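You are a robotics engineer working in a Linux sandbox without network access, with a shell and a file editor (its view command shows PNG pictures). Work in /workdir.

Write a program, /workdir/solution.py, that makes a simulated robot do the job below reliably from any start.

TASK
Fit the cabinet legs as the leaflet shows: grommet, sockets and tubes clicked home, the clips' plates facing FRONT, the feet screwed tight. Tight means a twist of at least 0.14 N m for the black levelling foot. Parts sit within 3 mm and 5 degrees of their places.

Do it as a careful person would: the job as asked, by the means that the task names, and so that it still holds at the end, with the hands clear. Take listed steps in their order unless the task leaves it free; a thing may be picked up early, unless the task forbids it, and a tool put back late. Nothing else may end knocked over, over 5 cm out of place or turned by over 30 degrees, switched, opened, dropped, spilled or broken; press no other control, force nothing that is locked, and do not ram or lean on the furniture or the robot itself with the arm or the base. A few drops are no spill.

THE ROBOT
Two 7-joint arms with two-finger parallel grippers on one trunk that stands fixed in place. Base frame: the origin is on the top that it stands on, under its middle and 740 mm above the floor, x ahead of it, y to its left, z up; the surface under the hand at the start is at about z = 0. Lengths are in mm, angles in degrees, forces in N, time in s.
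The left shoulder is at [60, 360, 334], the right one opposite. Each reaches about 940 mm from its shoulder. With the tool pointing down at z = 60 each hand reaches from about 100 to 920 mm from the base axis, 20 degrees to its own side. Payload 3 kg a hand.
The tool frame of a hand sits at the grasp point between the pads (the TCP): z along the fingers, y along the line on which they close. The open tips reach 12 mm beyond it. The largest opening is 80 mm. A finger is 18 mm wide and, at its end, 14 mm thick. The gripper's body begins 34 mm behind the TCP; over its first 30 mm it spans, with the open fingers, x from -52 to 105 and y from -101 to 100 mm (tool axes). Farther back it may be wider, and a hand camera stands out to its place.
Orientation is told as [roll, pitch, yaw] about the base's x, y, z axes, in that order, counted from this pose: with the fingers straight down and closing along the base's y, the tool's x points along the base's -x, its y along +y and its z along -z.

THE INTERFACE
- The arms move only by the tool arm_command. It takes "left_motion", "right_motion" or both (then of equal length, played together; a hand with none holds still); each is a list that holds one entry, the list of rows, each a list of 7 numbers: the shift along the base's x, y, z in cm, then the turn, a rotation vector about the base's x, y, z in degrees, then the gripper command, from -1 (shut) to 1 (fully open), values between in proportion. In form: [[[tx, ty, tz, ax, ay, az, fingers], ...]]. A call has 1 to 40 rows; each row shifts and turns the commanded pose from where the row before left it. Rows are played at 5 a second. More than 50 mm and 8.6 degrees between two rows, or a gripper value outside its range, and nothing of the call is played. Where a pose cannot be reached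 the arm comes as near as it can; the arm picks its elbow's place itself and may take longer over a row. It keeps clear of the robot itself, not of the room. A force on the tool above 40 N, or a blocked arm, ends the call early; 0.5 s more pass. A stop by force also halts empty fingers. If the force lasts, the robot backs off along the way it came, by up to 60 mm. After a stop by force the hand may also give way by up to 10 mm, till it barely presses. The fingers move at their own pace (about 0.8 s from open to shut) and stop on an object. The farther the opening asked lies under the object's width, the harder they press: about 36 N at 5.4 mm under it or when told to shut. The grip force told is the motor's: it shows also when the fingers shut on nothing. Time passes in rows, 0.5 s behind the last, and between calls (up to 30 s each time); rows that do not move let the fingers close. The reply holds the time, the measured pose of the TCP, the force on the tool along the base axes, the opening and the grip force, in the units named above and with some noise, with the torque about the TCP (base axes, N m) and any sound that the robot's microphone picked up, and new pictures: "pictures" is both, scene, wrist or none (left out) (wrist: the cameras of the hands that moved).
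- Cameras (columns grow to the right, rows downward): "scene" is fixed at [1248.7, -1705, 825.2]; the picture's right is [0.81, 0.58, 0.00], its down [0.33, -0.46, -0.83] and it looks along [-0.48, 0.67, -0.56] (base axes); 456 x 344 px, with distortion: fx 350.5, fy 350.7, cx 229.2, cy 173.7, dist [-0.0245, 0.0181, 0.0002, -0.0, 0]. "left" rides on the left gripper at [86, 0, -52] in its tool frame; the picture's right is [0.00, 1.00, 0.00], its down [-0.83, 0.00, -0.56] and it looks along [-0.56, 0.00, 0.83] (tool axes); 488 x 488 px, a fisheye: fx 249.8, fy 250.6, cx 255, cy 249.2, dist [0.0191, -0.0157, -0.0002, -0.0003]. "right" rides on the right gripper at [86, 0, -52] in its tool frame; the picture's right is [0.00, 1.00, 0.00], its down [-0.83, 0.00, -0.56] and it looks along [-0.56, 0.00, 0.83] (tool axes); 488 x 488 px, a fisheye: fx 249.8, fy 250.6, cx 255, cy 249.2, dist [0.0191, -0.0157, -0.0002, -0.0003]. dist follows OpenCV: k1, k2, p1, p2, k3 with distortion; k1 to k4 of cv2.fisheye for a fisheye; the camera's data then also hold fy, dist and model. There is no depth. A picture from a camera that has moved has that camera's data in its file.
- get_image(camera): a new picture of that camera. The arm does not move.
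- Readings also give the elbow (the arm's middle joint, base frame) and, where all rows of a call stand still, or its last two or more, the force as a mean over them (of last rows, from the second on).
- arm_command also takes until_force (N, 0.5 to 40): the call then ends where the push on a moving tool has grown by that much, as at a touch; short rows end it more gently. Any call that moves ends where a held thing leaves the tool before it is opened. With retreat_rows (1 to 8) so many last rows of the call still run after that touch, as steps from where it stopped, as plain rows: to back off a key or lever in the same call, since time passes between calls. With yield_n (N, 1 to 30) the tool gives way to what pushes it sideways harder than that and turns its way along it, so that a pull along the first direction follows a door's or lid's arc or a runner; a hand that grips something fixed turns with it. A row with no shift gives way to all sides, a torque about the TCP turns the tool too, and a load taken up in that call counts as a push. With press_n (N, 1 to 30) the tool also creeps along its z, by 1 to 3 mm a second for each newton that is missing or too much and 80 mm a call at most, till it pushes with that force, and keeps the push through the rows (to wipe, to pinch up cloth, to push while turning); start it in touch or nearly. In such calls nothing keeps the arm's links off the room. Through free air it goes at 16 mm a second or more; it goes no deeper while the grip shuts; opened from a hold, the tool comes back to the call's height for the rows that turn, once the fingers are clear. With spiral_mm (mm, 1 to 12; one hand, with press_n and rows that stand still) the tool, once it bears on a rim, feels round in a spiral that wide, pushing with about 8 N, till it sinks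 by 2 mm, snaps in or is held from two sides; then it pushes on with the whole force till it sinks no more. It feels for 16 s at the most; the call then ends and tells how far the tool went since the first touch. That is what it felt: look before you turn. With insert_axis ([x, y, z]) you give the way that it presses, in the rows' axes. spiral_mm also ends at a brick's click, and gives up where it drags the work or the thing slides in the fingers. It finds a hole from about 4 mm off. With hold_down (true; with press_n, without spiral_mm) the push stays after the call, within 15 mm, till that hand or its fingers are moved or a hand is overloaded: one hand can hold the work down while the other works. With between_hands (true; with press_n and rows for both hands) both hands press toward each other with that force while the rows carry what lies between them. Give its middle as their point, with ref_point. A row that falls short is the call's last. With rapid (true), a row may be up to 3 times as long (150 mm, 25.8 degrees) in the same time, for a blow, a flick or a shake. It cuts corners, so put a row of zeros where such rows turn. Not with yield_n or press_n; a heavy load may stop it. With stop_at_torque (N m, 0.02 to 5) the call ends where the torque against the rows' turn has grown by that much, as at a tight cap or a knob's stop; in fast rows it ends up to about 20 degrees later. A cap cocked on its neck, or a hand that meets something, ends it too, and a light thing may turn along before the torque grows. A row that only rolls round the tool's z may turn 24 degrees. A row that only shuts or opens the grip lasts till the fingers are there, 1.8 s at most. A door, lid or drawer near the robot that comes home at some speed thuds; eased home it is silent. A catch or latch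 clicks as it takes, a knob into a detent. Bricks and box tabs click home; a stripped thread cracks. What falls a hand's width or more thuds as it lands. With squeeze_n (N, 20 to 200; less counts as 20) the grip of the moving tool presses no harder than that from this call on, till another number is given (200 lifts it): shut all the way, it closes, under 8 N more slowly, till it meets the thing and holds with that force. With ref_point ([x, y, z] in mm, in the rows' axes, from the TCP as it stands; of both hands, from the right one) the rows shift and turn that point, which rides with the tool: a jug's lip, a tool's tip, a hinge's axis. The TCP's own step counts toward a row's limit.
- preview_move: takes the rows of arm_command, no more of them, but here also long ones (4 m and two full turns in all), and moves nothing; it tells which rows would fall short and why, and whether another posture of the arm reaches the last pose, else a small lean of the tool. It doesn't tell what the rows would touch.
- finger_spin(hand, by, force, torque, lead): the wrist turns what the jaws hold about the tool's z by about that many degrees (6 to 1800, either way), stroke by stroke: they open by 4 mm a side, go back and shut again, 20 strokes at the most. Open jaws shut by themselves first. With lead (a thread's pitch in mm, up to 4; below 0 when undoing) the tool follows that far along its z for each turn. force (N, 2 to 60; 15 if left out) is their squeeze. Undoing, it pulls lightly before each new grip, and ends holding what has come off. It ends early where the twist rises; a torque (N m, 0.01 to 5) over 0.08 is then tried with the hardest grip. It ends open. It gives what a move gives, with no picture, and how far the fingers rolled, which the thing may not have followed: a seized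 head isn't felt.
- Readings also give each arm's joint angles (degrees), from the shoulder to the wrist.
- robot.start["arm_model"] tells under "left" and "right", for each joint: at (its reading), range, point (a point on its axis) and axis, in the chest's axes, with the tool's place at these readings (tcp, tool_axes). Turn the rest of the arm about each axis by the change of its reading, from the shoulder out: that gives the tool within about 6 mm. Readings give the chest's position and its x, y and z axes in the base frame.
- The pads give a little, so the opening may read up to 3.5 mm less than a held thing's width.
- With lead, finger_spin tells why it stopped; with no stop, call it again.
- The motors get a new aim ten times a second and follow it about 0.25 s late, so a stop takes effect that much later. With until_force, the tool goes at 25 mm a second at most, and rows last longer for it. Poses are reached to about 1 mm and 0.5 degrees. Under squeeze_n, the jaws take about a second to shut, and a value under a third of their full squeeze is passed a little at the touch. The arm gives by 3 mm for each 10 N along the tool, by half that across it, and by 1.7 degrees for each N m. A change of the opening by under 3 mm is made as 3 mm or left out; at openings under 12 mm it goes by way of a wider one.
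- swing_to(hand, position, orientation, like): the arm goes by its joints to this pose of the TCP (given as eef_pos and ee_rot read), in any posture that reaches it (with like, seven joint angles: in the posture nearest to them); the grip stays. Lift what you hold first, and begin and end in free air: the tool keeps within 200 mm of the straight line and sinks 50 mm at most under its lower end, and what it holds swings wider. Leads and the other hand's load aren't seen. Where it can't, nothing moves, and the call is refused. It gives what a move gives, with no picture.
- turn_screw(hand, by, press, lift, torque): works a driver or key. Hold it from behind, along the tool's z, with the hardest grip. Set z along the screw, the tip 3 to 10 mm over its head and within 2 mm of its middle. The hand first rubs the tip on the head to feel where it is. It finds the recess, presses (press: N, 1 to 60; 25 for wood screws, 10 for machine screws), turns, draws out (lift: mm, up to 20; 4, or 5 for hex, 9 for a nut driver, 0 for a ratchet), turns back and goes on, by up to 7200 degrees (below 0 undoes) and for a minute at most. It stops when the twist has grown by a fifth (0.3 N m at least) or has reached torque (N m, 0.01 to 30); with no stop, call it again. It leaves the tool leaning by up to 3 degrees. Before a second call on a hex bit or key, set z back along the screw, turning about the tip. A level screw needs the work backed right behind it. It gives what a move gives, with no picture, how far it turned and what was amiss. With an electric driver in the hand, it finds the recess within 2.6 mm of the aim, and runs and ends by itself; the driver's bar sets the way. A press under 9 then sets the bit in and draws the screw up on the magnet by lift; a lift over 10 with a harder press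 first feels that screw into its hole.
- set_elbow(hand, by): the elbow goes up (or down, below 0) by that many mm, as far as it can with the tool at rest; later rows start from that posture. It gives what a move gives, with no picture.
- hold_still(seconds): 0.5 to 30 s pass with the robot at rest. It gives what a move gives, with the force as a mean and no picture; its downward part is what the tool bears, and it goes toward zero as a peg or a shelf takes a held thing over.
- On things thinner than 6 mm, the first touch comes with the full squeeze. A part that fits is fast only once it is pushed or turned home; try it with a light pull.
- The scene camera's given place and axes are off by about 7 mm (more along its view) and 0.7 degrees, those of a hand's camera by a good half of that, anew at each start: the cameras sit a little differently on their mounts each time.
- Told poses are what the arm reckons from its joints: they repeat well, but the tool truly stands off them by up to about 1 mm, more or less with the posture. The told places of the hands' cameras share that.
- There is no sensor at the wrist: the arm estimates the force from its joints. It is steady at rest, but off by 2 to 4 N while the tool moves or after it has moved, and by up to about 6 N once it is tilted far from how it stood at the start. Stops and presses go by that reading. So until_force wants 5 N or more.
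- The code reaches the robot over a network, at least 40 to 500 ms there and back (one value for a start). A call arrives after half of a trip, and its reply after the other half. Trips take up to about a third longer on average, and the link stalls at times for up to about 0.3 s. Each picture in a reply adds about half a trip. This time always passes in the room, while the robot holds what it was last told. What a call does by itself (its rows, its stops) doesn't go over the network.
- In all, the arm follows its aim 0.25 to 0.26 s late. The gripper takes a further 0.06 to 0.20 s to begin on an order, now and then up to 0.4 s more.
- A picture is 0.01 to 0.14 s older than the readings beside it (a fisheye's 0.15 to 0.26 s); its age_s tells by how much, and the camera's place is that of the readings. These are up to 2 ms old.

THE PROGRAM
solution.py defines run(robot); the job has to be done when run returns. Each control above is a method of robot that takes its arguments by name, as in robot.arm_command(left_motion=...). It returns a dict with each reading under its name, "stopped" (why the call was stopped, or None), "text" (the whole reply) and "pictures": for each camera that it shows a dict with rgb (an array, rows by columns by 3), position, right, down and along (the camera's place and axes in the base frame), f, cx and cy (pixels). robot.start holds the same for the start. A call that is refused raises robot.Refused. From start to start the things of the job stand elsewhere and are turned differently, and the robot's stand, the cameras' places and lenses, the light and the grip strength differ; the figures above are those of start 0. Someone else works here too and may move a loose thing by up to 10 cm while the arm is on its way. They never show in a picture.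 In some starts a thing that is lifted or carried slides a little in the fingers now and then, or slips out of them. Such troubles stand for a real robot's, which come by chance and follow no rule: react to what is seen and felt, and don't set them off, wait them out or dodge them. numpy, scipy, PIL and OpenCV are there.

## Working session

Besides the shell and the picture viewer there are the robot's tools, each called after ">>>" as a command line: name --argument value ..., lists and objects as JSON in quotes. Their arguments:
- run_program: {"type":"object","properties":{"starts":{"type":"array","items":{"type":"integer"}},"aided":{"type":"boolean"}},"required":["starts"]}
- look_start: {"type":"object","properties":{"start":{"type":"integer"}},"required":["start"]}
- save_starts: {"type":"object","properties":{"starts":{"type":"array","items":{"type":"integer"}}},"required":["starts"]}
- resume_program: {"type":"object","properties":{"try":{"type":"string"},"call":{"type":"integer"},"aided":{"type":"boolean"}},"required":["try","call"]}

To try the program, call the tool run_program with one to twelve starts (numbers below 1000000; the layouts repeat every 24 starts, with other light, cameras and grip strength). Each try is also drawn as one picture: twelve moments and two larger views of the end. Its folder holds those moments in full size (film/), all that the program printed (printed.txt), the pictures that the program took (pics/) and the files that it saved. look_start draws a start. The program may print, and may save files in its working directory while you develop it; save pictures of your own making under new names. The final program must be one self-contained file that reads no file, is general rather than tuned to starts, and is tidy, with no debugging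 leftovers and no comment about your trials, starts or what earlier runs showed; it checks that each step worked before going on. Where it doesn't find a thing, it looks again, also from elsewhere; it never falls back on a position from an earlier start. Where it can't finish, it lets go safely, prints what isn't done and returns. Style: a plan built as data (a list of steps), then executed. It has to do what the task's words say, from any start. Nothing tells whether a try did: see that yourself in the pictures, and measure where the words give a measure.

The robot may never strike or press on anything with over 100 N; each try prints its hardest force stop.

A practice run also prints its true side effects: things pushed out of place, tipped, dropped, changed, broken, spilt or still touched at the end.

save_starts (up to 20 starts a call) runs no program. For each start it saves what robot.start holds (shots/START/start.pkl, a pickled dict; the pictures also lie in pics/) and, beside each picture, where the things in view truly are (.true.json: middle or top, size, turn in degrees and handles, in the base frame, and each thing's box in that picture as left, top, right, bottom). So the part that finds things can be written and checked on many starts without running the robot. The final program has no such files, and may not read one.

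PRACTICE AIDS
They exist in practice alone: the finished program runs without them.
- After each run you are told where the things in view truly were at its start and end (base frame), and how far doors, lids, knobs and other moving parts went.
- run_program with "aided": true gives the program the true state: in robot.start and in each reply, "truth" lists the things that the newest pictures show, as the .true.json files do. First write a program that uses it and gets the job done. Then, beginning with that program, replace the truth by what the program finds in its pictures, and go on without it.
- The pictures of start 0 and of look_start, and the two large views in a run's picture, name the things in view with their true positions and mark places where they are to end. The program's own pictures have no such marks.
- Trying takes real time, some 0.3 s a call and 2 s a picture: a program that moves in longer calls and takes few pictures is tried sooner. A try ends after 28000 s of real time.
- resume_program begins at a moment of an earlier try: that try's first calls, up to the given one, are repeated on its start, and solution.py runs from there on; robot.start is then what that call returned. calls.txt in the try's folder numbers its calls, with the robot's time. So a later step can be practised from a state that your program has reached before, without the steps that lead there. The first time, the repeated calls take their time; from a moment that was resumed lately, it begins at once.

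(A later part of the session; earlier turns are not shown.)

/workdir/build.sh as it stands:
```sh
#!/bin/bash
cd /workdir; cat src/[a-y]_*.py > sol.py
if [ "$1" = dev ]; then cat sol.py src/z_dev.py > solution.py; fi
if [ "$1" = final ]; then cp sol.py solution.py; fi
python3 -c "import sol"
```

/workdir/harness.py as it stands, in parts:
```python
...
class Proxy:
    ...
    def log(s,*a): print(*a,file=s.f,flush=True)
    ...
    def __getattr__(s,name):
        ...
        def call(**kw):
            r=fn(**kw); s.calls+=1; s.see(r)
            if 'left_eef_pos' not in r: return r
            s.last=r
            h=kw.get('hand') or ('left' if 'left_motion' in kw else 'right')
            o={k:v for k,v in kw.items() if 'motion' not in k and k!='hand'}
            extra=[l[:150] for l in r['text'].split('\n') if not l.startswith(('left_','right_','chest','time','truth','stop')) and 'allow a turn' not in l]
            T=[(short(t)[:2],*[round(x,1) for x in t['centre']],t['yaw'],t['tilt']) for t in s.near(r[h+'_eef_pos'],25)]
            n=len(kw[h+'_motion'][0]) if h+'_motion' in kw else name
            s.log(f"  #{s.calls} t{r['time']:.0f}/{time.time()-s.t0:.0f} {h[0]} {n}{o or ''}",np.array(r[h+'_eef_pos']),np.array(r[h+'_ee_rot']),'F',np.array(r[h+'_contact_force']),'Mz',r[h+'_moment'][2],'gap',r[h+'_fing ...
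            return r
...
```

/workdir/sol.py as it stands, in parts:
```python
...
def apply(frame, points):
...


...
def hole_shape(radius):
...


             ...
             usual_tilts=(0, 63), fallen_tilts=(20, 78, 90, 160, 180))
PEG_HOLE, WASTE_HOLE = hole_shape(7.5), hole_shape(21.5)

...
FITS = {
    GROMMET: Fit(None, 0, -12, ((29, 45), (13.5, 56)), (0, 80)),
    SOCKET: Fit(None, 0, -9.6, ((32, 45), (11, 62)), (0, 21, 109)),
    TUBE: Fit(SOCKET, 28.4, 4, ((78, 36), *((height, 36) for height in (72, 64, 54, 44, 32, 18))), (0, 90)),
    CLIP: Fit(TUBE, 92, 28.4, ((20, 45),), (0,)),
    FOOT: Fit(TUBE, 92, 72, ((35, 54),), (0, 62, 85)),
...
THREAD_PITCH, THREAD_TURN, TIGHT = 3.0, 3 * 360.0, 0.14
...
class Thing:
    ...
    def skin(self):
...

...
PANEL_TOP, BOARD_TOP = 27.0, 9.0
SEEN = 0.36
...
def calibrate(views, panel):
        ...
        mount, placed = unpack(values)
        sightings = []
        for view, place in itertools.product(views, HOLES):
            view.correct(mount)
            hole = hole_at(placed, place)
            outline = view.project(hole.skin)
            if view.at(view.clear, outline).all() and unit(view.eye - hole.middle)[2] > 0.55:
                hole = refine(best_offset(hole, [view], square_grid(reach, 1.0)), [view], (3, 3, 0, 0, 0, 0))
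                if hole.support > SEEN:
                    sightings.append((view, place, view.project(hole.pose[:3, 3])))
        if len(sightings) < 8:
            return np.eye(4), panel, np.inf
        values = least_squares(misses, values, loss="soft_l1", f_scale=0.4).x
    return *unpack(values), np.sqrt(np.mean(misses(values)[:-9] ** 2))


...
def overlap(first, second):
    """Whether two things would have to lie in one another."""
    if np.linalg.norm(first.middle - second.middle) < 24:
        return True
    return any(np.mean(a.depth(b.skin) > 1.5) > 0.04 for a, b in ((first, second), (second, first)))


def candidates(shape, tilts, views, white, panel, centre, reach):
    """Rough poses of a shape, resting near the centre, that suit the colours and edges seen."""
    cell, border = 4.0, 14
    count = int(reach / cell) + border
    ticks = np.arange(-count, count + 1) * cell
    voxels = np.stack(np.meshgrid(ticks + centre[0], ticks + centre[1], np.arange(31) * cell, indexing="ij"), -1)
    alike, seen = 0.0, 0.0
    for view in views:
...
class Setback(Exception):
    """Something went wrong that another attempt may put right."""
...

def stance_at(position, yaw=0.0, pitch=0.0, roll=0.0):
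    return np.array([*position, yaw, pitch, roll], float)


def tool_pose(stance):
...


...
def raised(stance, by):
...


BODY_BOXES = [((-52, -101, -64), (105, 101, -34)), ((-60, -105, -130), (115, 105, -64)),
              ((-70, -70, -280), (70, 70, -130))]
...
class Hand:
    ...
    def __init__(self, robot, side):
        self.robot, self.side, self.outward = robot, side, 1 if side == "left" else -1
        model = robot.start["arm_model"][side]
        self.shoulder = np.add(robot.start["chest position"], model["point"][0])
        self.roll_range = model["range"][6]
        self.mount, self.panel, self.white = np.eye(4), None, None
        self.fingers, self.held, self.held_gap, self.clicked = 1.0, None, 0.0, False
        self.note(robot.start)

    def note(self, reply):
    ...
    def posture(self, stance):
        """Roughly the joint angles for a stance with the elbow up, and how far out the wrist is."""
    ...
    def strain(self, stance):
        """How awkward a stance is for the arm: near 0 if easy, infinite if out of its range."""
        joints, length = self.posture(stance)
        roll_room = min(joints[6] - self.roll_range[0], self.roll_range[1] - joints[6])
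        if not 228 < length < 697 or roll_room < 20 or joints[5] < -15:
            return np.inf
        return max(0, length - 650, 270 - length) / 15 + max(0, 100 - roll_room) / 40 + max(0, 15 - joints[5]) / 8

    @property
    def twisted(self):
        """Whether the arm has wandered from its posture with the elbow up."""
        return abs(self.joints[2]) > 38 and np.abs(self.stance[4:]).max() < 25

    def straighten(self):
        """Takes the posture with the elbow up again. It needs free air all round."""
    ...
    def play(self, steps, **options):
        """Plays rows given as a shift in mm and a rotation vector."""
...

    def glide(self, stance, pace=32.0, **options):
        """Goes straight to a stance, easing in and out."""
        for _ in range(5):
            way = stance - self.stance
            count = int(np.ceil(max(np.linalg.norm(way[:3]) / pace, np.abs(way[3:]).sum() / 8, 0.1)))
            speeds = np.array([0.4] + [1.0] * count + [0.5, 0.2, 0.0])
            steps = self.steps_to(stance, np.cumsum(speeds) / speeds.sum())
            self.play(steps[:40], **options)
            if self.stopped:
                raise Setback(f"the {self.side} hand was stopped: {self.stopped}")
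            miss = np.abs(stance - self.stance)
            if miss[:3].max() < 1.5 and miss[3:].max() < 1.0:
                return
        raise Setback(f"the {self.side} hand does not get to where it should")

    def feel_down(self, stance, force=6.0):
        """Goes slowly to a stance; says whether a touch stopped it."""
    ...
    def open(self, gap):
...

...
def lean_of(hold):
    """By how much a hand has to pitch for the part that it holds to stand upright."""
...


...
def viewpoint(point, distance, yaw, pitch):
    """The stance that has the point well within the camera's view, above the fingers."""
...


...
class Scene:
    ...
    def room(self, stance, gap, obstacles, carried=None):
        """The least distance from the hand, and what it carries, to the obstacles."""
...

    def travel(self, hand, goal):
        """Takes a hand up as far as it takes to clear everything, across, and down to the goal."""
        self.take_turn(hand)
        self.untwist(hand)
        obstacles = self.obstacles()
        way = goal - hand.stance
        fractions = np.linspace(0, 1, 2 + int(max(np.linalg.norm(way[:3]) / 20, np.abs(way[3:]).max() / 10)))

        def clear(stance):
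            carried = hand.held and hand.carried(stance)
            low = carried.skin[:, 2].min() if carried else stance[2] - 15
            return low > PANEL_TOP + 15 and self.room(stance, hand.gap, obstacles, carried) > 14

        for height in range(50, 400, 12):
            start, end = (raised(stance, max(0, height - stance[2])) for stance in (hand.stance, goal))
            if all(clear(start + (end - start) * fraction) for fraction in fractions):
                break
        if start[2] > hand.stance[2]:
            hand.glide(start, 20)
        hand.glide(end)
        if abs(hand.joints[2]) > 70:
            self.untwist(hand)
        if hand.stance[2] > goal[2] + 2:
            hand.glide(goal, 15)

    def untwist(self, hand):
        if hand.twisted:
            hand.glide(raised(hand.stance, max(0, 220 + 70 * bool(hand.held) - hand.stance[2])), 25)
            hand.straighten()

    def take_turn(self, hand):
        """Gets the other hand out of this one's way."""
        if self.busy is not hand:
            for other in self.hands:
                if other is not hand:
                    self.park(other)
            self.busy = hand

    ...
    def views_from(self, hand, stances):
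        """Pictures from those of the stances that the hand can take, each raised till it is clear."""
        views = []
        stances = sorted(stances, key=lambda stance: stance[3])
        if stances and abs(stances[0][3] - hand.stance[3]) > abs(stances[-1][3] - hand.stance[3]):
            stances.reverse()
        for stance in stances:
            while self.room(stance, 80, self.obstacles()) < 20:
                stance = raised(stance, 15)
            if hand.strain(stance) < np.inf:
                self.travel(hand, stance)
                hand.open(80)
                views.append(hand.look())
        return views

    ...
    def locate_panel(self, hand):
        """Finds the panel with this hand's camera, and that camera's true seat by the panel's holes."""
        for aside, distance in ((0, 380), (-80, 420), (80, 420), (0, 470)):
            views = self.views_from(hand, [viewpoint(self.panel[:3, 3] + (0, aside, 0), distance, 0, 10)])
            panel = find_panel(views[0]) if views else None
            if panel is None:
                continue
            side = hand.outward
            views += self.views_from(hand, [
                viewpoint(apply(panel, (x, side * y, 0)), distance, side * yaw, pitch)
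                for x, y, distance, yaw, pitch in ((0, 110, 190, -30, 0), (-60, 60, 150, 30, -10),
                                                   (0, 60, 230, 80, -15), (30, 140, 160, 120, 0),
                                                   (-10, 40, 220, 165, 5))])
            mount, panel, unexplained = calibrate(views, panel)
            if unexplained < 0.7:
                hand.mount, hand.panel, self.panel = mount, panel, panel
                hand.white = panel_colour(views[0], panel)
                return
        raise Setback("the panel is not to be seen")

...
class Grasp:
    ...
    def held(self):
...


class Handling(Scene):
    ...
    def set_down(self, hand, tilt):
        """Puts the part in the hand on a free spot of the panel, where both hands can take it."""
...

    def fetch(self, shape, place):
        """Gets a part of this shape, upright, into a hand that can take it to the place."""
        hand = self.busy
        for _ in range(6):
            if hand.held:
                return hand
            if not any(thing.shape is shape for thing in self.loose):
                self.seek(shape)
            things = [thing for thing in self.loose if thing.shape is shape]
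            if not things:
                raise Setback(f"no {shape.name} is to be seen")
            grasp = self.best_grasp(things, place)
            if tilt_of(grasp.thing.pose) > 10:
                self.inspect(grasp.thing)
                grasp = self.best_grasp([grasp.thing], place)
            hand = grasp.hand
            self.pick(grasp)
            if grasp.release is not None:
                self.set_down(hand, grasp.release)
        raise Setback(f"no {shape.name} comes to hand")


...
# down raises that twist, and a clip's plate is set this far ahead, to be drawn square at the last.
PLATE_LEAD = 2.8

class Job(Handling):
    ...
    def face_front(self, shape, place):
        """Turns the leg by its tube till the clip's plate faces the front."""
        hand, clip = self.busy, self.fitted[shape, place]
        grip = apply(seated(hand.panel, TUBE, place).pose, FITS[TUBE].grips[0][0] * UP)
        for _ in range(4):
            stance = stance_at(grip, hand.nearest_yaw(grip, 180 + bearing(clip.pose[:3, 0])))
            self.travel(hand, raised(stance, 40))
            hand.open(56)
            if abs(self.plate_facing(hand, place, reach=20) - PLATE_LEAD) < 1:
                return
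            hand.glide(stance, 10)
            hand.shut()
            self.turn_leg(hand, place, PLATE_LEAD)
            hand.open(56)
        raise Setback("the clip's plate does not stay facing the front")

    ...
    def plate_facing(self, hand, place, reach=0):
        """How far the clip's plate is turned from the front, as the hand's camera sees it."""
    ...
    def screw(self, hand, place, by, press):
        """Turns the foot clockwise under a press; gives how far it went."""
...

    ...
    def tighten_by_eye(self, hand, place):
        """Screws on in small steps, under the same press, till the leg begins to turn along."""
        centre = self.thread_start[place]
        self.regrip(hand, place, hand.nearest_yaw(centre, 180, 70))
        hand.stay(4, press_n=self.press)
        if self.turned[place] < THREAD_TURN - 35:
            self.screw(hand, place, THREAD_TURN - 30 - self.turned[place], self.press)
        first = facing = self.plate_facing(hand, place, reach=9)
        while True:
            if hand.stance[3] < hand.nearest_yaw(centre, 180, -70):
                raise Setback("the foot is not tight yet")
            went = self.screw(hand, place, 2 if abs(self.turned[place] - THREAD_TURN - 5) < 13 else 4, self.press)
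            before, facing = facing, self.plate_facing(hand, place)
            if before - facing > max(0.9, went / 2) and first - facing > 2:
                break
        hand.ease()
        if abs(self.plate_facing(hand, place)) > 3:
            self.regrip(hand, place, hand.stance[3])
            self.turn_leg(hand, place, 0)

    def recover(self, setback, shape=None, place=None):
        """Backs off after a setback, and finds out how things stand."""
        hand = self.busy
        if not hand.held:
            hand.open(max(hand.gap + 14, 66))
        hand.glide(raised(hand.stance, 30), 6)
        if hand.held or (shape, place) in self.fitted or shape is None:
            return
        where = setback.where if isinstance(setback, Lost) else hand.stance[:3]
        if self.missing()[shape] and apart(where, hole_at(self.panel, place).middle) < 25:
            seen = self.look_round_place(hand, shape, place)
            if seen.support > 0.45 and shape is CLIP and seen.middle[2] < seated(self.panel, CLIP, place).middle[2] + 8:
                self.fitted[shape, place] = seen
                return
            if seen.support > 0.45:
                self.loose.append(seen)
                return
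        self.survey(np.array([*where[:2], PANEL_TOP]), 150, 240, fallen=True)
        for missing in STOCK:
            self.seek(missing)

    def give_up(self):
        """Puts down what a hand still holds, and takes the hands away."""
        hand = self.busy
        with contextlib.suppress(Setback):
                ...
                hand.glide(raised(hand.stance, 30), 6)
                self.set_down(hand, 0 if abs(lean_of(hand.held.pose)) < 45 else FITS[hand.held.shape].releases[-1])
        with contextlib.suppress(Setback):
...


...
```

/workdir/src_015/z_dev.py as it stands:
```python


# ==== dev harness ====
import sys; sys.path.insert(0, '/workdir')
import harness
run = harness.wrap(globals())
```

```bash
cd /workdir && python3 - <<'EOF'
import re
def sub(f,a,b,n=1):
    s=open(f).read(); assert s.count(a)>=1,(f,a); assert n!=1 or s.count(a)==1,(f,a,s.count(a)); open(f,'w').write(s.replace(a,b))
B,D,E,F,G=[f'src/{x}.py' for x in ('b_shapes','d_bench','e_arm','f_scene','g_job')]
sub(B,"hole_shape(7.5), hole_shape(21.5)","hole_shape(7.1), hole_shape(21.4)")
sub(D,"if hole.support > SEEN:","if hole.support > 0.3:")
sub(E,'''def stance_at(''','''class OutOfReach(Setback):
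    """A hand did not get to where it was sent."""


def stance_at(''')
sub(E,'''BODY_BOXES =''','''def levelled(stance):
    return stance_at(stance[:3], stance[3])


def stances_along(corners):
    """Stances close together on the straight ways from corner to corner."""
    for start, end in zip(corners, corners[1:]):
        way = end - start
        yield from np.linspace(start, end, 2 + int(max(np.linalg.norm(way[:3]) / 20, np.abs(way[3:]).max() / 10)))


BODY_BOXES =''')
sub(E,'''        self.note(robot.start)
''','''        self.unreached = []
        self.note(robot.start)
''')
sub(E,'''        if not 228 < length < 697 or roll_room < 20 or joints[5] < -15:
            return np.inf
        return max(0, length - 650, 270 - length) / 15 + max(0, 100 - roll_room) / 40 + max(0, 15 - joints[5]) / 8
''','''        across = (-self.outward * apply(tool_pose(stance), [(0, 0, 0), (0, 0, -self.WRIST_TO_TCP)])[:, 1]).max()
        if not 228 < length < 697 or roll_room < 20 or joints[5] < -10 or across > 310:
            return np.inf
        misses = sum(np.abs(stance - other)[[0, 1, 3]].max() < 20 for other in self.unreached)
        return (max(0, length - 650, 270 - length) / 15 + max(0, 100 - roll_room) / 40
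                + max(0, 15 - joints[5]) / 8 + max(0, across - 200) / 30 + 10 * misses)

    def cramped(self, stance):
        """Whether the wrist is nearly straight or near the shoulder, so that the arm would wind about."""
        joints, length = self.posture(stance)
        return joints[5] < 20 or length < 245
''')
sub(E,'''        return abs(self.joints[2]) > 38 and np.abs(self.stance[4:]).max() < 25
''','''        wander = max(abs(self.joints[2]), abs(self.joints[4]) - 20)
        return wander > (70 if self.held else 38) and np.abs(self.stance[4:]).max() < 25
''')
sub(E,'''    def glide(self, stance, pace=32.0, **options):
        """Goes straight to a stance, easing in and out."""
        for _ in range(5):''','''    def reach(self, stance, pace):
        """Goes straight towards a stance, easing in and out; says whether it got there."""
        for _ in range(3):''')
sub(E,'''            self.play(steps[:40], **options)''','''            self.play(steps[:40])''')
sub(E,'''                return
        raise Setback(f"the {self.side} hand does not get to where it should")
''','''                return True
        return False

    def glide(self, stance, pace=32.0):
        """Goes straight to a stance, or else comes back."""
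        origin = self.stance
        if not self.reach(stance, pace):
            self.unreached.append(stance)
            self.reach(origin, pace)
            raise OutOfReach(f"the {self.side} hand does not get to where it should")
''')
s=open(F).read()
a=s.index('    def travel('); b=s.index('    def take_turn(')
s=s[:a]+'''    def travel(self, hand, goal):
        """Takes a hand up as far as it takes to clear everything, across, and down to the goal."""
        def clear(stance):
            carried = hand.held and hand.carried(stance)
            low = carried.skin[:, 2].min() if carried else stance[2] - 15
            return low > PANEL_TOP + 15 and self.room(stance, hand.gap, obstacles, carried) > 14

        self.take_turn(hand)
        if hand.twisted:
            self.untwist(hand)
        obstacles, ends = self.obstacles(), [hand.stance, goal]
        if abs(goal[3] - hand.stance[3]) > 30 and any(map(hand.cramped, stances_along(ends))):
            ends[1:1] = map(levelled, ends[:])
        for height in range(50, 400, 12):
            corners = [raised(stance, max(0, height - stance[2])) for stance in ends]
            if all(map(clear, stances_along(corners))):
                break
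        for corner, pace in zip(corners, (20, 32, 32, 32)):
            if np.abs(corner - hand.stance).max() > 1.5:
                hand.glide(corner, pace)
        if hand.twisted:
            self.untwist(hand)
            hand.glide(raised(corners[-1], max(0, min(40, hand.stance[2] - corners[-1][2]))))
        if np.abs(goal - hand.stance).max() > 1.5:
            hand.glide(goal, 15)

    def untwist(self, hand):
        """Takes a hand up into free air, and its arm back to the posture with the elbow up."""
        hand.glide(raised(hand.stance, 40), 20)
        hand.glide(raised(levelled(hand.stance), max(0, 220 + 70 * bool(hand.held) - hand.stance[2])))
        hand.straighten()

'''+s[b:]
open(F,'w').write(s)
sub(F,'''            while self.room(stance, 80, self.obstacles()) < 20:
                stance = raised(stance, 15)
            if hand.strain(stance) < np.inf:''','''            while stance[4] < 0 and hand.cramped(stance):
                stance = stance + stance_at((0, 0, 0), pitch=5)
            while self.room(stance, 80, self.obstacles()) < 20:
                stance = raised(stance, 15)
            if hand.strain(stance) < 10:''')
sub(F,'''                viewpoint(apply(panel, (x, side * y, 0)), distance, side * yaw, pitch)
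                for x, y, distance, yaw, pitch in ((0, 110, 190, -30, 0), (-60, 60, 150, 30, -10),
                                                   (0, 60, 230, 80, -15), (30, 140, 160, 120, 0),
                                                   (-10, 40, 220, 165, 5))])''','''                viewpoint(apply(panel, (0, side * y, 0)), distance, side * yaw, 0)
                for y, distance, yaw in ((120, 170, 20), (110, 150, -30), (150, 140, -80),
                                         (-90, 190, -110), (110, 160, -175))])''')
sub(G,"PLATE_LEAD = 2.8","PLATE_LEAD = 3.0")
sub(G,"- PLATE_LEAD) < 1:","- PLATE_LEAD) < 0.8:")
sub(G,'''        if self.turned[place] < THREAD_TURN - 35:
            self.screw(hand, place, THREAD_TURN - 30 - self.turned[place], self.press)
        first = facing = self.plate_facing(hand, place, reach=9)''','''        if self.turned[place] < THREAD_TURN - 2:
            self.screw(hand, place, THREAD_TURN + 1 - self.turned[place], self.press)
        first = facing = self.plate_facing(hand, place, reach=45)''')
sub(G,"2 if abs(self.turned[place] - THREAD_TURN - 5) < 13 else 4","2 if self.turned[place] < THREAD_TURN + 18 else 4")
sub(G,"first - facing > 2:","first - facing > 1.5:")
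sub(G,"if abs(self.plate_facing(hand, place)) > 3:","if abs(self.plate_facing(hand, place, reach=9)) > 2.5:")
sub(G,'''    def fetch(self''','''    def put_aside(self, hand):
        """Sets the part in the hand down in whichever way takes the least pitch."""
        lean = abs(lean_of(hand.held.pose))
        self.set_down(hand, min(FITS[hand.held.shape].releases, key=lambda tilt: abs(lean - tilt)))

    def fetch(self''')
sub(G,'''        hand.glide(raised(hand.stance, 30), 6)
        if hand.held or (shape, place) in self.fitted or shape is None:
            return
''','''        hand.glide(raised(hand.stance, 30), 6)
        if isinstance(setback, OutOfReach):
            self.untwist(hand)
        if hand.held:
            self.put_aside(hand)
            return
        if (shape, place) in self.fitted or shape is None:
            return
''')
sub(G,'''                self.set_down(hand, 0 if abs(lean_of(hand.held.pose)) < 45 else FITS[hand.held.shape].releases[-1])''','''                self.put_aside(hand)''')
sub('harness.py','''            r=fn(**kw); s.calls+=1''','''            try: r=fn(**kw)
            except s.Refused as e: s.log('REFUSED',name,str(e)[:400]); raise
            s.calls+=1''')
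sub('harness.py','''if 'motion' not in k and k!='hand'}''','''if 'motion' not in k and k not in('hand','position','orientation','like')}''')
EOF
./build.sh dev; python3 t_plan.py
```

```text
0: tl p-15>0 g44 r5 | tl p20>0 g78 r13
1: tl p35>0 g64 r14 | tl p10>90 g44 r21 | fl p50>None g35 r5 | fl p45>None g36 r6
2: fl p45>None g35 r15
3: tl p5>90 g44 r18 | tl p10>90 g78 r36 | fl p45>None g35 r15
4: tr p-15>0 g78 r7 | tl p30>90 g32 r22
5: tl p5>90 g18 r15 | fl p50>None g35 r10
6: tl p-15>0 g78 r9 | tl p15>90 g44 r18
7: tl p40>0 g78 r21 | tl p15>90 g18 r9
8: tl p-15>0 g64 r6 | tl p15>90 g18 r15
9: tl p0>90 g64 r15 | tl p15>90 g32 r15 | tr p20>0 g78 r18 | tr p5>90 g18 r9 | fl p0>0 g35 r19
10: tl p35>0 g78 r12 | fl p-15>0 g35 r25
11: tl p15>90 g44 r23 | tl p10>90 g18 r10 | fl p45>None g36 r6
12: 
13: tl p0>90 g72 r9 | tl p5>90 g44 r15 | tl p0>90 g78 r7 | fl p45>None g36 r15 | fl p45>None g35 r6
14: tl p45>0 g78 r15 | tl p15>90 g78 r17
15: tl p25>0 g78 r6
16: tl p0>90 g18 r17 | tl p35>0 g78 r15
17: tl p5>90 g54 r17 | fl p0>0 g35 r18
18: fl p45>None g35 r15
19: tl p10>90 g44 r16
20: tl p10>90 g32 r21 | cr p0>0 g20 r36 | fl p45>None g35 r15
21: tl p40>0 g78 r21 | tl p5>90 g32 r7 | tl p-15>90 g18 r20
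22: 
23: tl p45>0 g78 r15 | tl p-20>90 g18 r17 | tl p0>90 g54 r11
155.6340992450714
```

>>> run_program --starts '[13,21,23,9,17,20,11,7]' --aided true

```text
start 13: the program ran to its end; ended at 1691 s after 773 calls; force stops 0; side effects: none; picture: runs/018_start13/film.png
truly, at the start (base frame, mm): white plinth clip middle [566.0, -295.0, 17.0], turned 90.0 degrees; white plinth clip middle [573.0, -398.0, 17.0], turned 88.0 degrees; grey leg socket middle [380.0, -295.0, 29.0], turned 90.0 degrees; black leg tube middle [376.0, 306.0, 27.0], turned 168.0 degrees; black levelling foot middle [543.0, 335.0, 30.0], turned 146.0 degrees; grey leg socket middle [380.0, -390.0, 29.0], turned 90.0 degrees; black leg tube middle [394.0, 385.0, 27.0], turned 45.0 degrees; black levelling foot middle [451.0, 482.0, 20.0], turned 40.0 degrees; grey leg socket middle [475.0, -295.0, 29.0], turned 90.0 degrees; black leg tube middle [450.0, 315.0, 53.0], turned 90.0 degrees; black levelling foot middle [663.0, 322.0, 30.0], turned -45.0 degrees; grey leg socket middle [475.0, -390.0, 29.0], turned 90.0 degrees; black leg tube middle [450.0, 370.0, 27.0], turned -154.0 degrees; black levelling foot middle [651.0, 480.0, 20.0], turned 154.0 degrees; white waste grommet middle [655.0, -340.0, 22.0], turned 90.0 degrees; cabinet bottom panel middle [480.0, 10.0, 18.0], turned 90.0 degrees
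truly, at the end (base frame, mm): white plinth clip middle [568.0, 189.0, 63.0], turned 90.0 degrees; white plinth clip middle [569.0, -172.0, 63.0], turned 90.0 degrees; grey leg socket middle [562.0, -171.0, 36.0], turned 81.0 degrees; black leg tube middle [398.0, 189.0, 75.0], turned 121.0 degrees; black levelling foot middle [398.0, 189.0, 120.0], turned 97.0 degrees; grey leg socket middle [398.0, -171.0, 36.0], turned 68.0 degrees; black leg tube middle [562.0, 189.0, 75.0], turned -159.0 degrees; black levelling foot middle [562.0, -171.0, 120.0], turned -67.0 degrees; grey leg socket middle [562.0, 189.0, 36.0], turned 76.0 degrees; black leg tube middle [398.0, -171.0, 75.0], turned 28.0 degrees; black levelling foot middle [398.0, -171.0, 120.0], turned -95.0 degrees; grey leg socket middle [398.0, 189.0, 36.0], turned 95.0 degrees; black leg tube middle [562.0, -171.0, 75.0], turned 139.0 degrees; black levelling foot middle [562.0, 189.0, 120.0], turned 57.0 degrees; white waste grommet middle [420.0, 9.0, 28.0], turned 135.0 degrees; green work shorts middle [539.0, -745.0, 33.0], its own corners (two of the hem, then the upper outer ends) [[591.0, -753.0, 1.0], [586.0, -636.0, 1.0], [478.0, -622.0, 3.0], [451.0, -771.0, 3.0]], the middle of its top edge [523.0, -666.0, 1.0], 18% lying open
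click in, socket, left front: the socket does not click
All four legs are fitted.

start 21: the program ran to its end; ended at 2902 s after 1514 calls; force stops 0; side effects: none; picture: runs/018_start21/film.png
truly, at the start (base frame, mm): white plinth clip middle [566.0, -245.0, 17.0], turned 90.0 degrees; white plinth clip middle [566.0, -340.0, 17.0], turned 90.0 degrees; grey leg socket middle [380.0, -245.0, 29.0], turned 90.0 degrees; black leg tube middle [393.0, 343.0, 27.0], turned -93.0 degrees; black levelling foot middle [550.0, 441.0, 30.0], turned -73.0 degrees; grey leg socket middle [380.0, -340.0, 29.0], turned 90.0 degrees; black leg tube middle [394.0, 435.0, 27.0], turned -83.0 degrees; black levelling foot middle [538.0, 525.0, 21.0], turned -114.0 degrees; grey leg socket middle [475.0, -245.0, 29.0], turned 90.0 degrees; black leg tube middle [459.0, 352.0, 27.0], turned 168.0 degrees; black levelling foot middle [698.0, 361.0, 30.0], turned -113.0 degrees; grey leg socket middle [475.0, -340.0, 29.0], turned 90.0 degrees; black leg tube middle [450.0, 450.0, 53.0], turned 90.0 degrees; black levelling foot middle [662.0, 474.0, 30.0], turned -98.0 degrees; white waste grommet middle [667.0, -279.0, 22.0], turned 61.0 degrees; cabinet bottom panel middle [480.0, 60.0, 18.0], turned 90.0 degrees
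truly, at the end (base frame, mm): white plinth clip middle [566.0, -245.0, 17.0], turned 90.0 degrees; white plinth clip middle [567.0, -340.0, 17.0], turned 90.0 degrees; grey leg socket middle [561.0, 239.0, 36.0], turned 93.0 degrees; black leg tube middle [561.0, 239.0, 75.0], turned 5.0 degrees; black levelling foot middle [550.0, 441.0, 30.0], turned -73.0 degrees; grey leg socket middle [398.0, -121.0, 36.0], turned 95.0 degrees; black leg tube middle [562.0, -121.0, 75.0], turned -11.0 degrees; black levelling foot middle [538.0, 525.0, 21.0], turned -114.0 degrees; grey leg socket middle [397.0, 239.0, 37.0], turned 110.0 degrees; black leg tube middle [498.0, 147.0, 45.0], turned 109.0 degrees; black levelling foot middle [698.0, 361.0, 30.0], turned -113.0 degrees; grey leg socket middle [562.0, -121.0, 36.0], turned 115.0 degrees; black leg tube middle [398.0, -121.0, 75.0], turned 97.0 degrees; black levelling foot middle [662.0, 474.0, 30.0], turned -98.0 degrees; white waste grommet middle [419.0, 59.0, 28.0], turned 106.0 degrees; green work shorts middle [540.0, -694.0, 33.0], its own corners (two of the hem, then the upper outer ends) [[592.0, -703.0, 1.0], [587.0, -585.0, 1.0], [478.0, -571.0, 3.0], [452.0, -721.0, 3.0]], the middle of its top edge [523.0, -616.0, 1.0], 18% lying open
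click in, tube, left front: a tube is the other way round
click in, tube, left rear: no tube comes to hand
click in, tube, left rear: no tube comes to hand
click in, tube, left rear: no tube comes to hand
click in, tube, left rear: no tube comes to hand
click in, tube, left rear: no tube comes to hand
click in, tube, left rear: no tube comes to hand
click in, tube, left rear: no tube comes to hand
Not done: click in, tube, left rear; slip on, clip, left front; face front, clip, left front; slip on, clip, right front; face front, clip, right front; start thread, foot, right rear; run down, foot, right rear; tighten, foot, right rear; start thread, foot, left rear; run down, foot, left rear; tighten, foot, left rear; start thread, foot, right front; run down, foot, right front; tighten, foot, right front; start thread, foot, left front; run down, foot, left front; tighten, foot, left front; clear hands

start 23: the program ran to its end; ended at 1458 s after 761 calls; force stops 0; side effects: none; picture: runs/018_start23/film.png
truly, at the start (base frame, mm): white plinth clip middle [566.0, -295.0, 17.0], turned 90.0 degrees; white plinth clip middle [566.0, -390.0, 17.0], turned 90.0 degrees; grey leg socket middle [380.0, -295.0, 29.0], turned 90.0 degrees; black leg tube middle [375.0, 315.0, 53.0], turned 90.0 degrees; black levelling foot middle [525.0, 306.0, 30.0], turned 11.0 degrees; grey leg socket middle [380.0, -390.0, 29.0], turned 90.0 degrees; black leg tube middle [353.0, 416.0, 27.0], turned 130.0 degrees; black levelling foot middle [531.0, 422.0, 30.0], turned -161.0 degrees; grey leg socket middle [475.0, -295.0, 29.0], turned 90.0 degrees; black leg tube middle [436.0, 332.0, 27.0], turned -61.0 degrees; black levelling foot middle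 [701.0, 308.0, 30.0], turned -150.0 degrees; grey leg socket middle [475.0, -390.0, 29.0], turned 90.0 degrees; black leg tube middle [437.0, 400.0, 27.0], turned 110.0 degrees; black levelling foot middle [701.0, 440.0, 30.0], turned -37.0 degrees; white waste grommet middle [636.0, -346.0, 22.0], turned 2.0 degrees; joinery job board middle [515.0, 10.0, 10.0], turned 90.0 degrees
truly, at the end (base frame, mm): white plinth clip middle [568.0, 190.0, 63.0], turned 88.0 degrees; white plinth clip middle [568.0, -170.0, 63.0], turned 89.0 degrees; grey leg socket middle [562.0, -170.0, 36.0], turned 75.0 degrees; black leg tube middle [398.0, -171.0, 75.0], turned 30.0 degrees; black levelling foot middle [398.0, -171.0, 120.0], turned -51.0 degrees; grey leg socket middle [398.0, -171.0, 36.0], turned 69.0 degrees; black leg tube middle [397.0, 189.0, 75.0], turned 26.0 degrees; black levelling foot middle [562.0, -170.0, 120.0], turned -159.0 degrees; grey leg socket middle [561.0, 190.0, 36.0], turned 78.0 degrees; black leg tube middle [562.0, -170.0, 75.0], turned 173.0 degrees; black levelling foot middle [397.0, 189.0, 120.0], turned 146.0 degrees; grey leg socket middle [397.0, 189.0, 36.0], turned 58.0 degrees; black leg tube middle [561.0, 190.0, 75.0], turned -130.0 degrees; black levelling foot middle [562.0, 190.0, 120.0], turned -38.0 degrees; white waste grommet middle [420.0, 10.0, 28.0], turned 46.0 degrees; green work shorts middle [540.0, -744.0, 33.0], its own corners (two of the hem, then the upper outer ends) [[592.0, -753.0, 1.0], [587.0, -635.0, 1.0], [478.0, -621.0, 3.0], [452.0, -771.0, 3.0]], the middle of its top edge [523.0, -666.0, 1.0], 18% lying open
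click in, socket, left rear: a socket slipped out of the fingers
All four legs are fitted.

start 9: the program ran to its end; ended at 2023 s after 999 calls; force stops 0; side effects: none; picture: runs/018_start9/film.png
truly, at the start (base frame, mm): white plinth clip middle [570.0, -399.0, 17.0], turned -138.0 degrees; white plinth clip middle [566.0, -490.0, 17.0], turned 90.0 degrees; grey leg socket middle [380.0, -395.0, 29.0], turned 90.0 degrees; black leg tube middle [371.0, 200.0, 27.0], turned 142.0 degrees; black levelling foot middle [561.0, 249.0, 30.0], turned 8.0 degrees; grey leg socket middle [380.0, -490.0, 29.0], turned 90.0 degrees; black leg tube middle [389.0, 300.0, 27.0], turned 91.0 degrees; black levelling foot middle [527.0, 340.0, 30.0], turned 177.0 degrees; grey leg socket middle [475.0, -395.0, 29.0], turned 90.0 degrees; black leg tube middle [452.0, 183.0, 27.0], turned 32.0 degrees; black levelling foot middle [689.0, 246.0, 30.0], turned -155.0 degrees; grey leg socket middle [475.0, -490.0, 29.0], turned 90.0 degrees; black leg tube middle [455.0, 314.0, 27.0], turned -176.0 degrees; black levelling foot middle [642.0, 338.0, 30.0], turned 150.0 degrees; white waste grommet middle [655.0, -440.0, 22.0], turned 90.0 degrees; joinery job board middle [515.0, -90.0, 10.0], turned 90.0 degrees
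truly, at the end (base frame, mm): white plinth clip middle [569.0, 89.0, 63.0], turned 90.0 degrees; white plinth clip middle [569.0, -270.0, 63.0], turned 89.0 degrees; grey leg socket middle [563.0, -270.0, 36.0], turned 86.0 degrees; black leg tube middle [563.0, -270.0, 76.0], turned -13.0 degrees; black levelling foot middle [399.0, 90.0, 120.0], turned -44.0 degrees; grey leg socket middle [399.0, -270.0, 36.0], turned -171.0 degrees; black leg tube middle [399.0, -270.0, 75.0], turned 71.0 degrees; black levelling foot middle [563.0, 89.0, 120.0], turned -180.0 degrees; grey leg socket middle [563.0, 90.0, 36.0], turned 90.0 degrees; black leg tube middle [399.0, 90.0, 75.0], turned -51.0 degrees; black levelling foot middle [399.0, -270.0, 120.0], turned -68.0 degrees; grey leg socket middle [399.0, 90.0, 36.0], turned 121.0 degrees; black leg tube middle [563.0, 89.0, 75.0], turned 14.0 degrees; black levelling foot middle [564.0, -270.0, 121.0], turned -158.0 degrees; white waste grommet middle [421.0, -90.0, 28.0], turned 134.0 degrees; green work shorts middle [539.0, -845.0, 33.0], its own corners (two of the hem, then the upper outer ends) [[591.0, -853.0, 1.0], [586.0, -736.0, 1.0], [478.0, -722.0, 3.0], [451.0, -871.0, 3.0]], the middle of its top edge [523.0, -766.0, 1.0], 18% lying open
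click in, tube, left rear: no tube comes to hand
All four legs are fitted.

start 17: the program ran to its end; ended at 1353 s after 706 calls; force stops 0; side effects: none; picture: runs/018_start17/film.png
truly, at the start (base frame, mm): white plinth clip middle [566.0, -395.0, 17.0], turned 90.0 degrees; white plinth clip middle [566.0, -490.0, 17.0], turned 90.0 degrees; grey leg socket middle [380.0, -395.0, 29.0], turned 90.0 degrees; black leg tube middle [382.0, 197.0, 27.0], turned -120.0 degrees; black levelling foot middle [524.0, 226.0, 30.0], turned 161.0 degrees; grey leg socket middle [380.0, -490.0, 29.0], turned 90.0 degrees; black leg tube middle [375.0, 300.0, 53.0], turned 90.0 degrees; black levelling foot middle [563.0, 317.0, 30.0], turned 14.0 degrees; grey leg socket middle [475.0, -395.0, 29.0], turned 90.0 degrees; black leg tube middle [450.0, 215.0, 53.0], turned 90.0 degrees; black levelling foot middle [670.0, 226.0, 30.0], turned -18.0 degrees; grey leg socket middle [475.0, -490.0, 29.0], turned 90.0 degrees; black leg tube middle [450.0, 300.0, 53.0], turned 90.0 degrees; black levelling foot middle [669.0, 329.0, 30.0], turned -116.0 degrees; white waste grommet middle [640.0, -425.0, 22.0], turned 168.0 degrees; cabinet bottom panel middle [480.0, -90.0, 18.0], turned 90.0 degrees
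truly, at the end (base frame, mm): white plinth clip middle [569.0, 88.0, 63.0], turned 90.0 degrees; white plinth clip middle [567.0, -271.0, 63.0], turned 84.0 degrees; grey leg socket middle [398.0, -271.0, 36.0], turned 27.0 degrees; black leg tube middle [398.0, 89.0, 75.0], turned 53.0 degrees; black levelling foot middle [562.0, 89.0, 120.0], turned 38.0 degrees; grey leg socket middle [562.0, -271.0, 36.0], turned 117.0 degrees; black leg tube middle [561.0, -271.0, 75.0], turned 89.0 degrees; black levelling foot middle [398.0, 89.0, 120.0], turned -116.0 degrees; grey leg socket middle [562.0, 89.0, 36.0], turned 86.0 degrees; black leg tube middle [398.0, -271.0, 75.0], turned 25.0 degrees; black levelling foot middle [398.0, -271.0, 120.0], turned -91.0 degrees; grey leg socket middle [398.0, 89.0, 36.0], turned 34.0 degrees; black leg tube middle [562.0, 89.0, 75.0], turned 80.0 degrees; black levelling foot middle [561.0, -272.0, 120.0], turned -67.0 degrees; white waste grommet middle [420.0, -91.0, 28.0], turned -164.0 degrees; green work shorts middle [540.0, -844.0, 33.0], its own corners (two of the hem, then the upper outer ends) [[592.0, -853.0, 1.0], [587.0, -735.0, 1.0], [478.0, -721.0, 3.0], [452.0, -871.0, 3.0]], the middle of its top edge [523.0, -766.0, 1.0], 18% lying open
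start thread, foot, right rear: a foot is not where it was
All four legs are fitted.

start 20: the program ran to its end; ended at 1423 s after 654 calls; force stops 0; side effects: none; picture: runs/018_start20/film.png
truly, at the start (base frame, mm): white plinth clip middle [566.0, -195.0, 17.0], turned 90.0 degrees; white plinth clip middle [572.0, -280.0, 17.0], turned -19.0 degrees; grey leg socket middle [380.0, -195.0, 29.0], turned 90.0 degrees; black leg tube middle [393.0, 416.0, 27.0], turned -130.0 degrees; black levelling foot middle [531.0, 463.0, 30.0], turned 143.0 degrees; grey leg socket middle [380.0, -290.0, 29.0], turned 90.0 degrees; black leg tube middle [375.0, 500.0, 53.0], turned 90.0 degrees; black levelling foot middle [468.0, 579.0, 20.0], turned 161.0 degrees; grey leg socket middle [475.0, -195.0, 29.0], turned 90.0 degrees; black leg tube middle [450.0, 415.0, 53.0], turned 90.0 degrees; black levelling foot middle [668.0, 418.0, 30.0], turned -110.0 degrees; grey leg socket middle [475.0, -290.0, 29.0], turned 90.0 degrees; black leg tube middle [450.0, 500.0, 53.0], turned 90.0 degrees; black levelling foot middle [670.0, 504.0, 30.0], turned -62.0 degrees; white waste grommet middle [672.0, -245.0, 22.0], turned -89.0 degrees; cabinet bottom panel middle [480.0, 110.0, 18.0], turned 90.0 degrees
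truly, at the end (base frame, mm): white plinth clip middle [568.0, 289.0, 63.0], turned 88.0 degrees; white plinth clip middle [568.0, -71.0, 63.0], turned 88.0 degrees; grey leg socket middle [562.0, 290.0, 36.0], turned 108.0 degrees; black leg tube middle [398.0, 289.0, 75.0], turned -49.0 degrees; black levelling foot middle [398.0, 289.0, 120.0], turned 93.0 degrees; grey leg socket middle [398.0, -71.0, 36.0], turned 32.0 degrees; black leg tube middle [562.0, 290.0, 75.0], turned 84.0 degrees; black levelling foot middle [563.0, 290.0, 121.0], turned 74.0 degrees; grey leg socket middle [398.0, 289.0, 36.0], turned 59.0 degrees; black leg tube middle [398.0, -71.0, 75.0], turned 35.0 degrees; black levelling foot middle [398.0, -71.0, 120.0], turned -163.0 degrees; grey leg socket middle [562.0, -71.0, 36.0], turned 106.0 degrees; black leg tube middle [562.0, -71.0, 75.0], turned 85.0 degrees; black levelling foot middle [562.0, -71.0, 121.0], turned -60.0 degrees; white waste grommet middle [420.0, 109.0, 28.0], turned -47.0 degrees; green work shorts middle [539.0, -645.0, 33.0], its own corners (two of the hem, then the upper outer ends) [[591.0, -653.0, 1.0], [586.0, -536.0, 1.0], [478.0, -522.0, 3.0], [451.0, -671.0, 3.0]], the middle of its top edge [523.0, -566.0, 1.0], 18% lying open
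All four legs are fitted.

start 11: the program ran to its end; ended at 1451 s after 767 calls; force stops 0; side effects: none; picture: runs/018_start11/film.png
truly, at the start (base frame, mm): white plinth clip middle [566.0, -295.0, 17.0], turned 90.0 degrees; white plinth clip middle [566.0, -390.0, 17.0], turned 90.0 degrees; grey leg socket middle [380.0, -295.0, 29.0], turned 90.0 degrees; black leg tube middle [376.0, 302.0, 27.0], turned -33.0 degrees; black levelling foot middle [418.0, 480.0, 20.0], turned 36.0 degrees; grey leg socket middle [380.0, -390.0, 29.0], turned 90.0 degrees; black leg tube middle [366.0, 381.0, 27.0], turned 59.0 degrees; black levelling foot middle [521.0, 454.0, 30.0], turned -1.0 degrees; grey leg socket middle [475.0, -295.0, 29.0], turned 90.0 degrees; black leg tube middle [450.0, 315.0, 53.0], turned 90.0 degrees; black levelling foot middle [697.0, 301.0, 30.0], turned 93.0 degrees; grey leg socket middle [475.0, -390.0, 29.0], turned 90.0 degrees; black leg tube middle [450.0, 400.0, 53.0], turned 90.0 degrees; black levelling foot middle [652.0, 445.0, 30.0], turned 31.0 degrees; white waste grommet middle [673.0, -322.0, 22.0], turned 151.0 degrees; joinery job board middle [515.0, 10.0, 10.0], turned 90.0 degrees
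truly, at the end (base frame, mm): white plinth clip middle [568.0, 190.0, 63.0], turned 88.0 degrees; white plinth clip middle [568.0, -171.0, 63.0], turned 88.0 degrees; grey leg socket middle [562.0, -171.0, 36.0], turned 80.0 degrees; black leg tube middle [563.0, 189.0, 75.0], turned -147.0 degrees; black levelling foot middle [563.0, 189.0, 120.0], turned -19.0 degrees; grey leg socket middle [398.0, -171.0, 36.0], turned 55.0 degrees; black leg tube middle [398.0, 189.0, 75.0], turned 3.0 degrees; black levelling foot middle [562.0, -171.0, 120.0], turned -3.0 degrees; grey leg socket middle [563.0, 189.0, 36.0], turned 78.0 degrees; black leg tube middle [398.0, -171.0, 75.0], turned 43.0 degrees; black levelling foot middle [398.0, -171.0, 120.0], turned 30.0 degrees; grey leg socket middle [398.0, 189.0, 36.0], turned 81.0 degrees; black leg tube middle [562.0, -171.0, 75.0], turned 80.0 degrees; black levelling foot middle [398.0, 189.0, 120.0], turned -31.0 degrees; white waste grommet middle [420.0, 9.0, 28.0], turned -166.0 degrees; green work shorts middle [540.0, -744.0, 33.0], its own corners (two of the hem, then the upper outer ends) [[592.0, -753.0, 1.0], [587.0, -635.0, 1.0], [478.0, -621.0, 3.0], [452.0, -771.0, 3.0]], the middle of its top edge [523.0, -666.0, 1.0], 18% lying open
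click in, tube, left front: the left hand does not get to where it should
click in, tube, left rear: the left hand does not get to where it should
click in, tube, left rear: the left hand does not get to where it should
All four legs are fitted.

start 7: the program ran to its end; ended at 2040 s after 1020 calls; force stops 0; side effects: none; picture: runs/018_start7/film.png
truly, at the start (base frame, mm): white plinth clip middle [566.0, -295.0, 17.0], turned 90.0 degrees; white plinth clip middle [566.0, -390.0, 17.0], turned 90.0 degrees; grey leg socket middle [380.0, -295.0, 29.0], turned 90.0 degrees; black leg tube middle [383.0, 301.0, 27.0], turned 142.0 degrees; black levelling foot middle [550.0, 313.0, 30.0], turned 90.0 degrees; grey leg socket middle [380.0, -390.0, 29.0], turned 90.0 degrees; black leg tube middle [387.0, 382.0, 27.0], turned -87.0 degrees; black levelling foot middle [554.0, 420.0, 30.0], turned 171.0 degrees; grey leg socket middle [475.0, -295.0, 29.0], turned 90.0 degrees; black leg tube middle [450.0, 315.0, 53.0], turned 90.0 degrees; black levelling foot middle [698.0, 316.0, 30.0], turned -68.0 degrees; grey leg socket middle [475.0, -390.0, 29.0], turned 90.0 degrees; black leg tube middle [450.0, 400.0, 53.0], turned 90.0 degrees; black levelling foot middle [643.0, 427.0, 30.0], turned 174.0 degrees; white waste grommet middle [643.0, -337.0, 22.0], turned 111.0 degrees; joinery job board middle [515.0, 10.0, 10.0], turned 90.0 degrees
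truly, at the end (base frame, mm): white plinth clip middle [567.0, 190.0, 63.0], turned 87.0 degrees; white plinth clip middle [567.0, -171.0, 63.0], turned 88.0 degrees; grey leg socket middle [562.0, -170.0, 36.0], turned 81.0 degrees; black leg tube middle [398.0, 189.0, 75.0], turned -23.0 degrees; black levelling foot middle [398.0, -171.0, 120.0], turned 27.0 degrees; grey leg socket middle [398.0, -171.0, 36.0], turned 54.0 degrees; black leg tube middle [562.0, 190.0, 75.0], turned -6.0 degrees; black levelling foot middle [562.0, -171.0, 120.0], turned 173.0 degrees; grey leg socket middle [562.0, 190.0, 36.0], turned 79.0 degrees; black leg tube middle [398.0, -171.0, 75.0], turned 28.0 degrees; black levelling foot middle [398.0, 189.0, 120.0], turned -118.0 degrees; grey leg socket middle [398.0, 189.0, 36.0], turned 95.0 degrees; black leg tube middle [562.0, -170.0, 75.0], turned 94.0 degrees; black levelling foot middle [562.0, 189.0, 120.0], turned 174.0 degrees; white waste grommet middle [420.0, 10.0, 28.0], turned 155.0 degrees; green work shorts middle [539.0, -745.0, 33.0], its own corners (two of the hem, then the upper outer ends) [[591.0, -753.0, 1.0], [586.0, -636.0, 1.0], [478.0, -622.0, 3.0], [451.0, -771.0, 3.0]], the middle of its top edge [523.0, -666.0, 1.0], 18% lying open
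click in, tube, left rear: no tube comes to hand
click in, tube, left rear: no tube comes to hand
All four legs are fitted.
```

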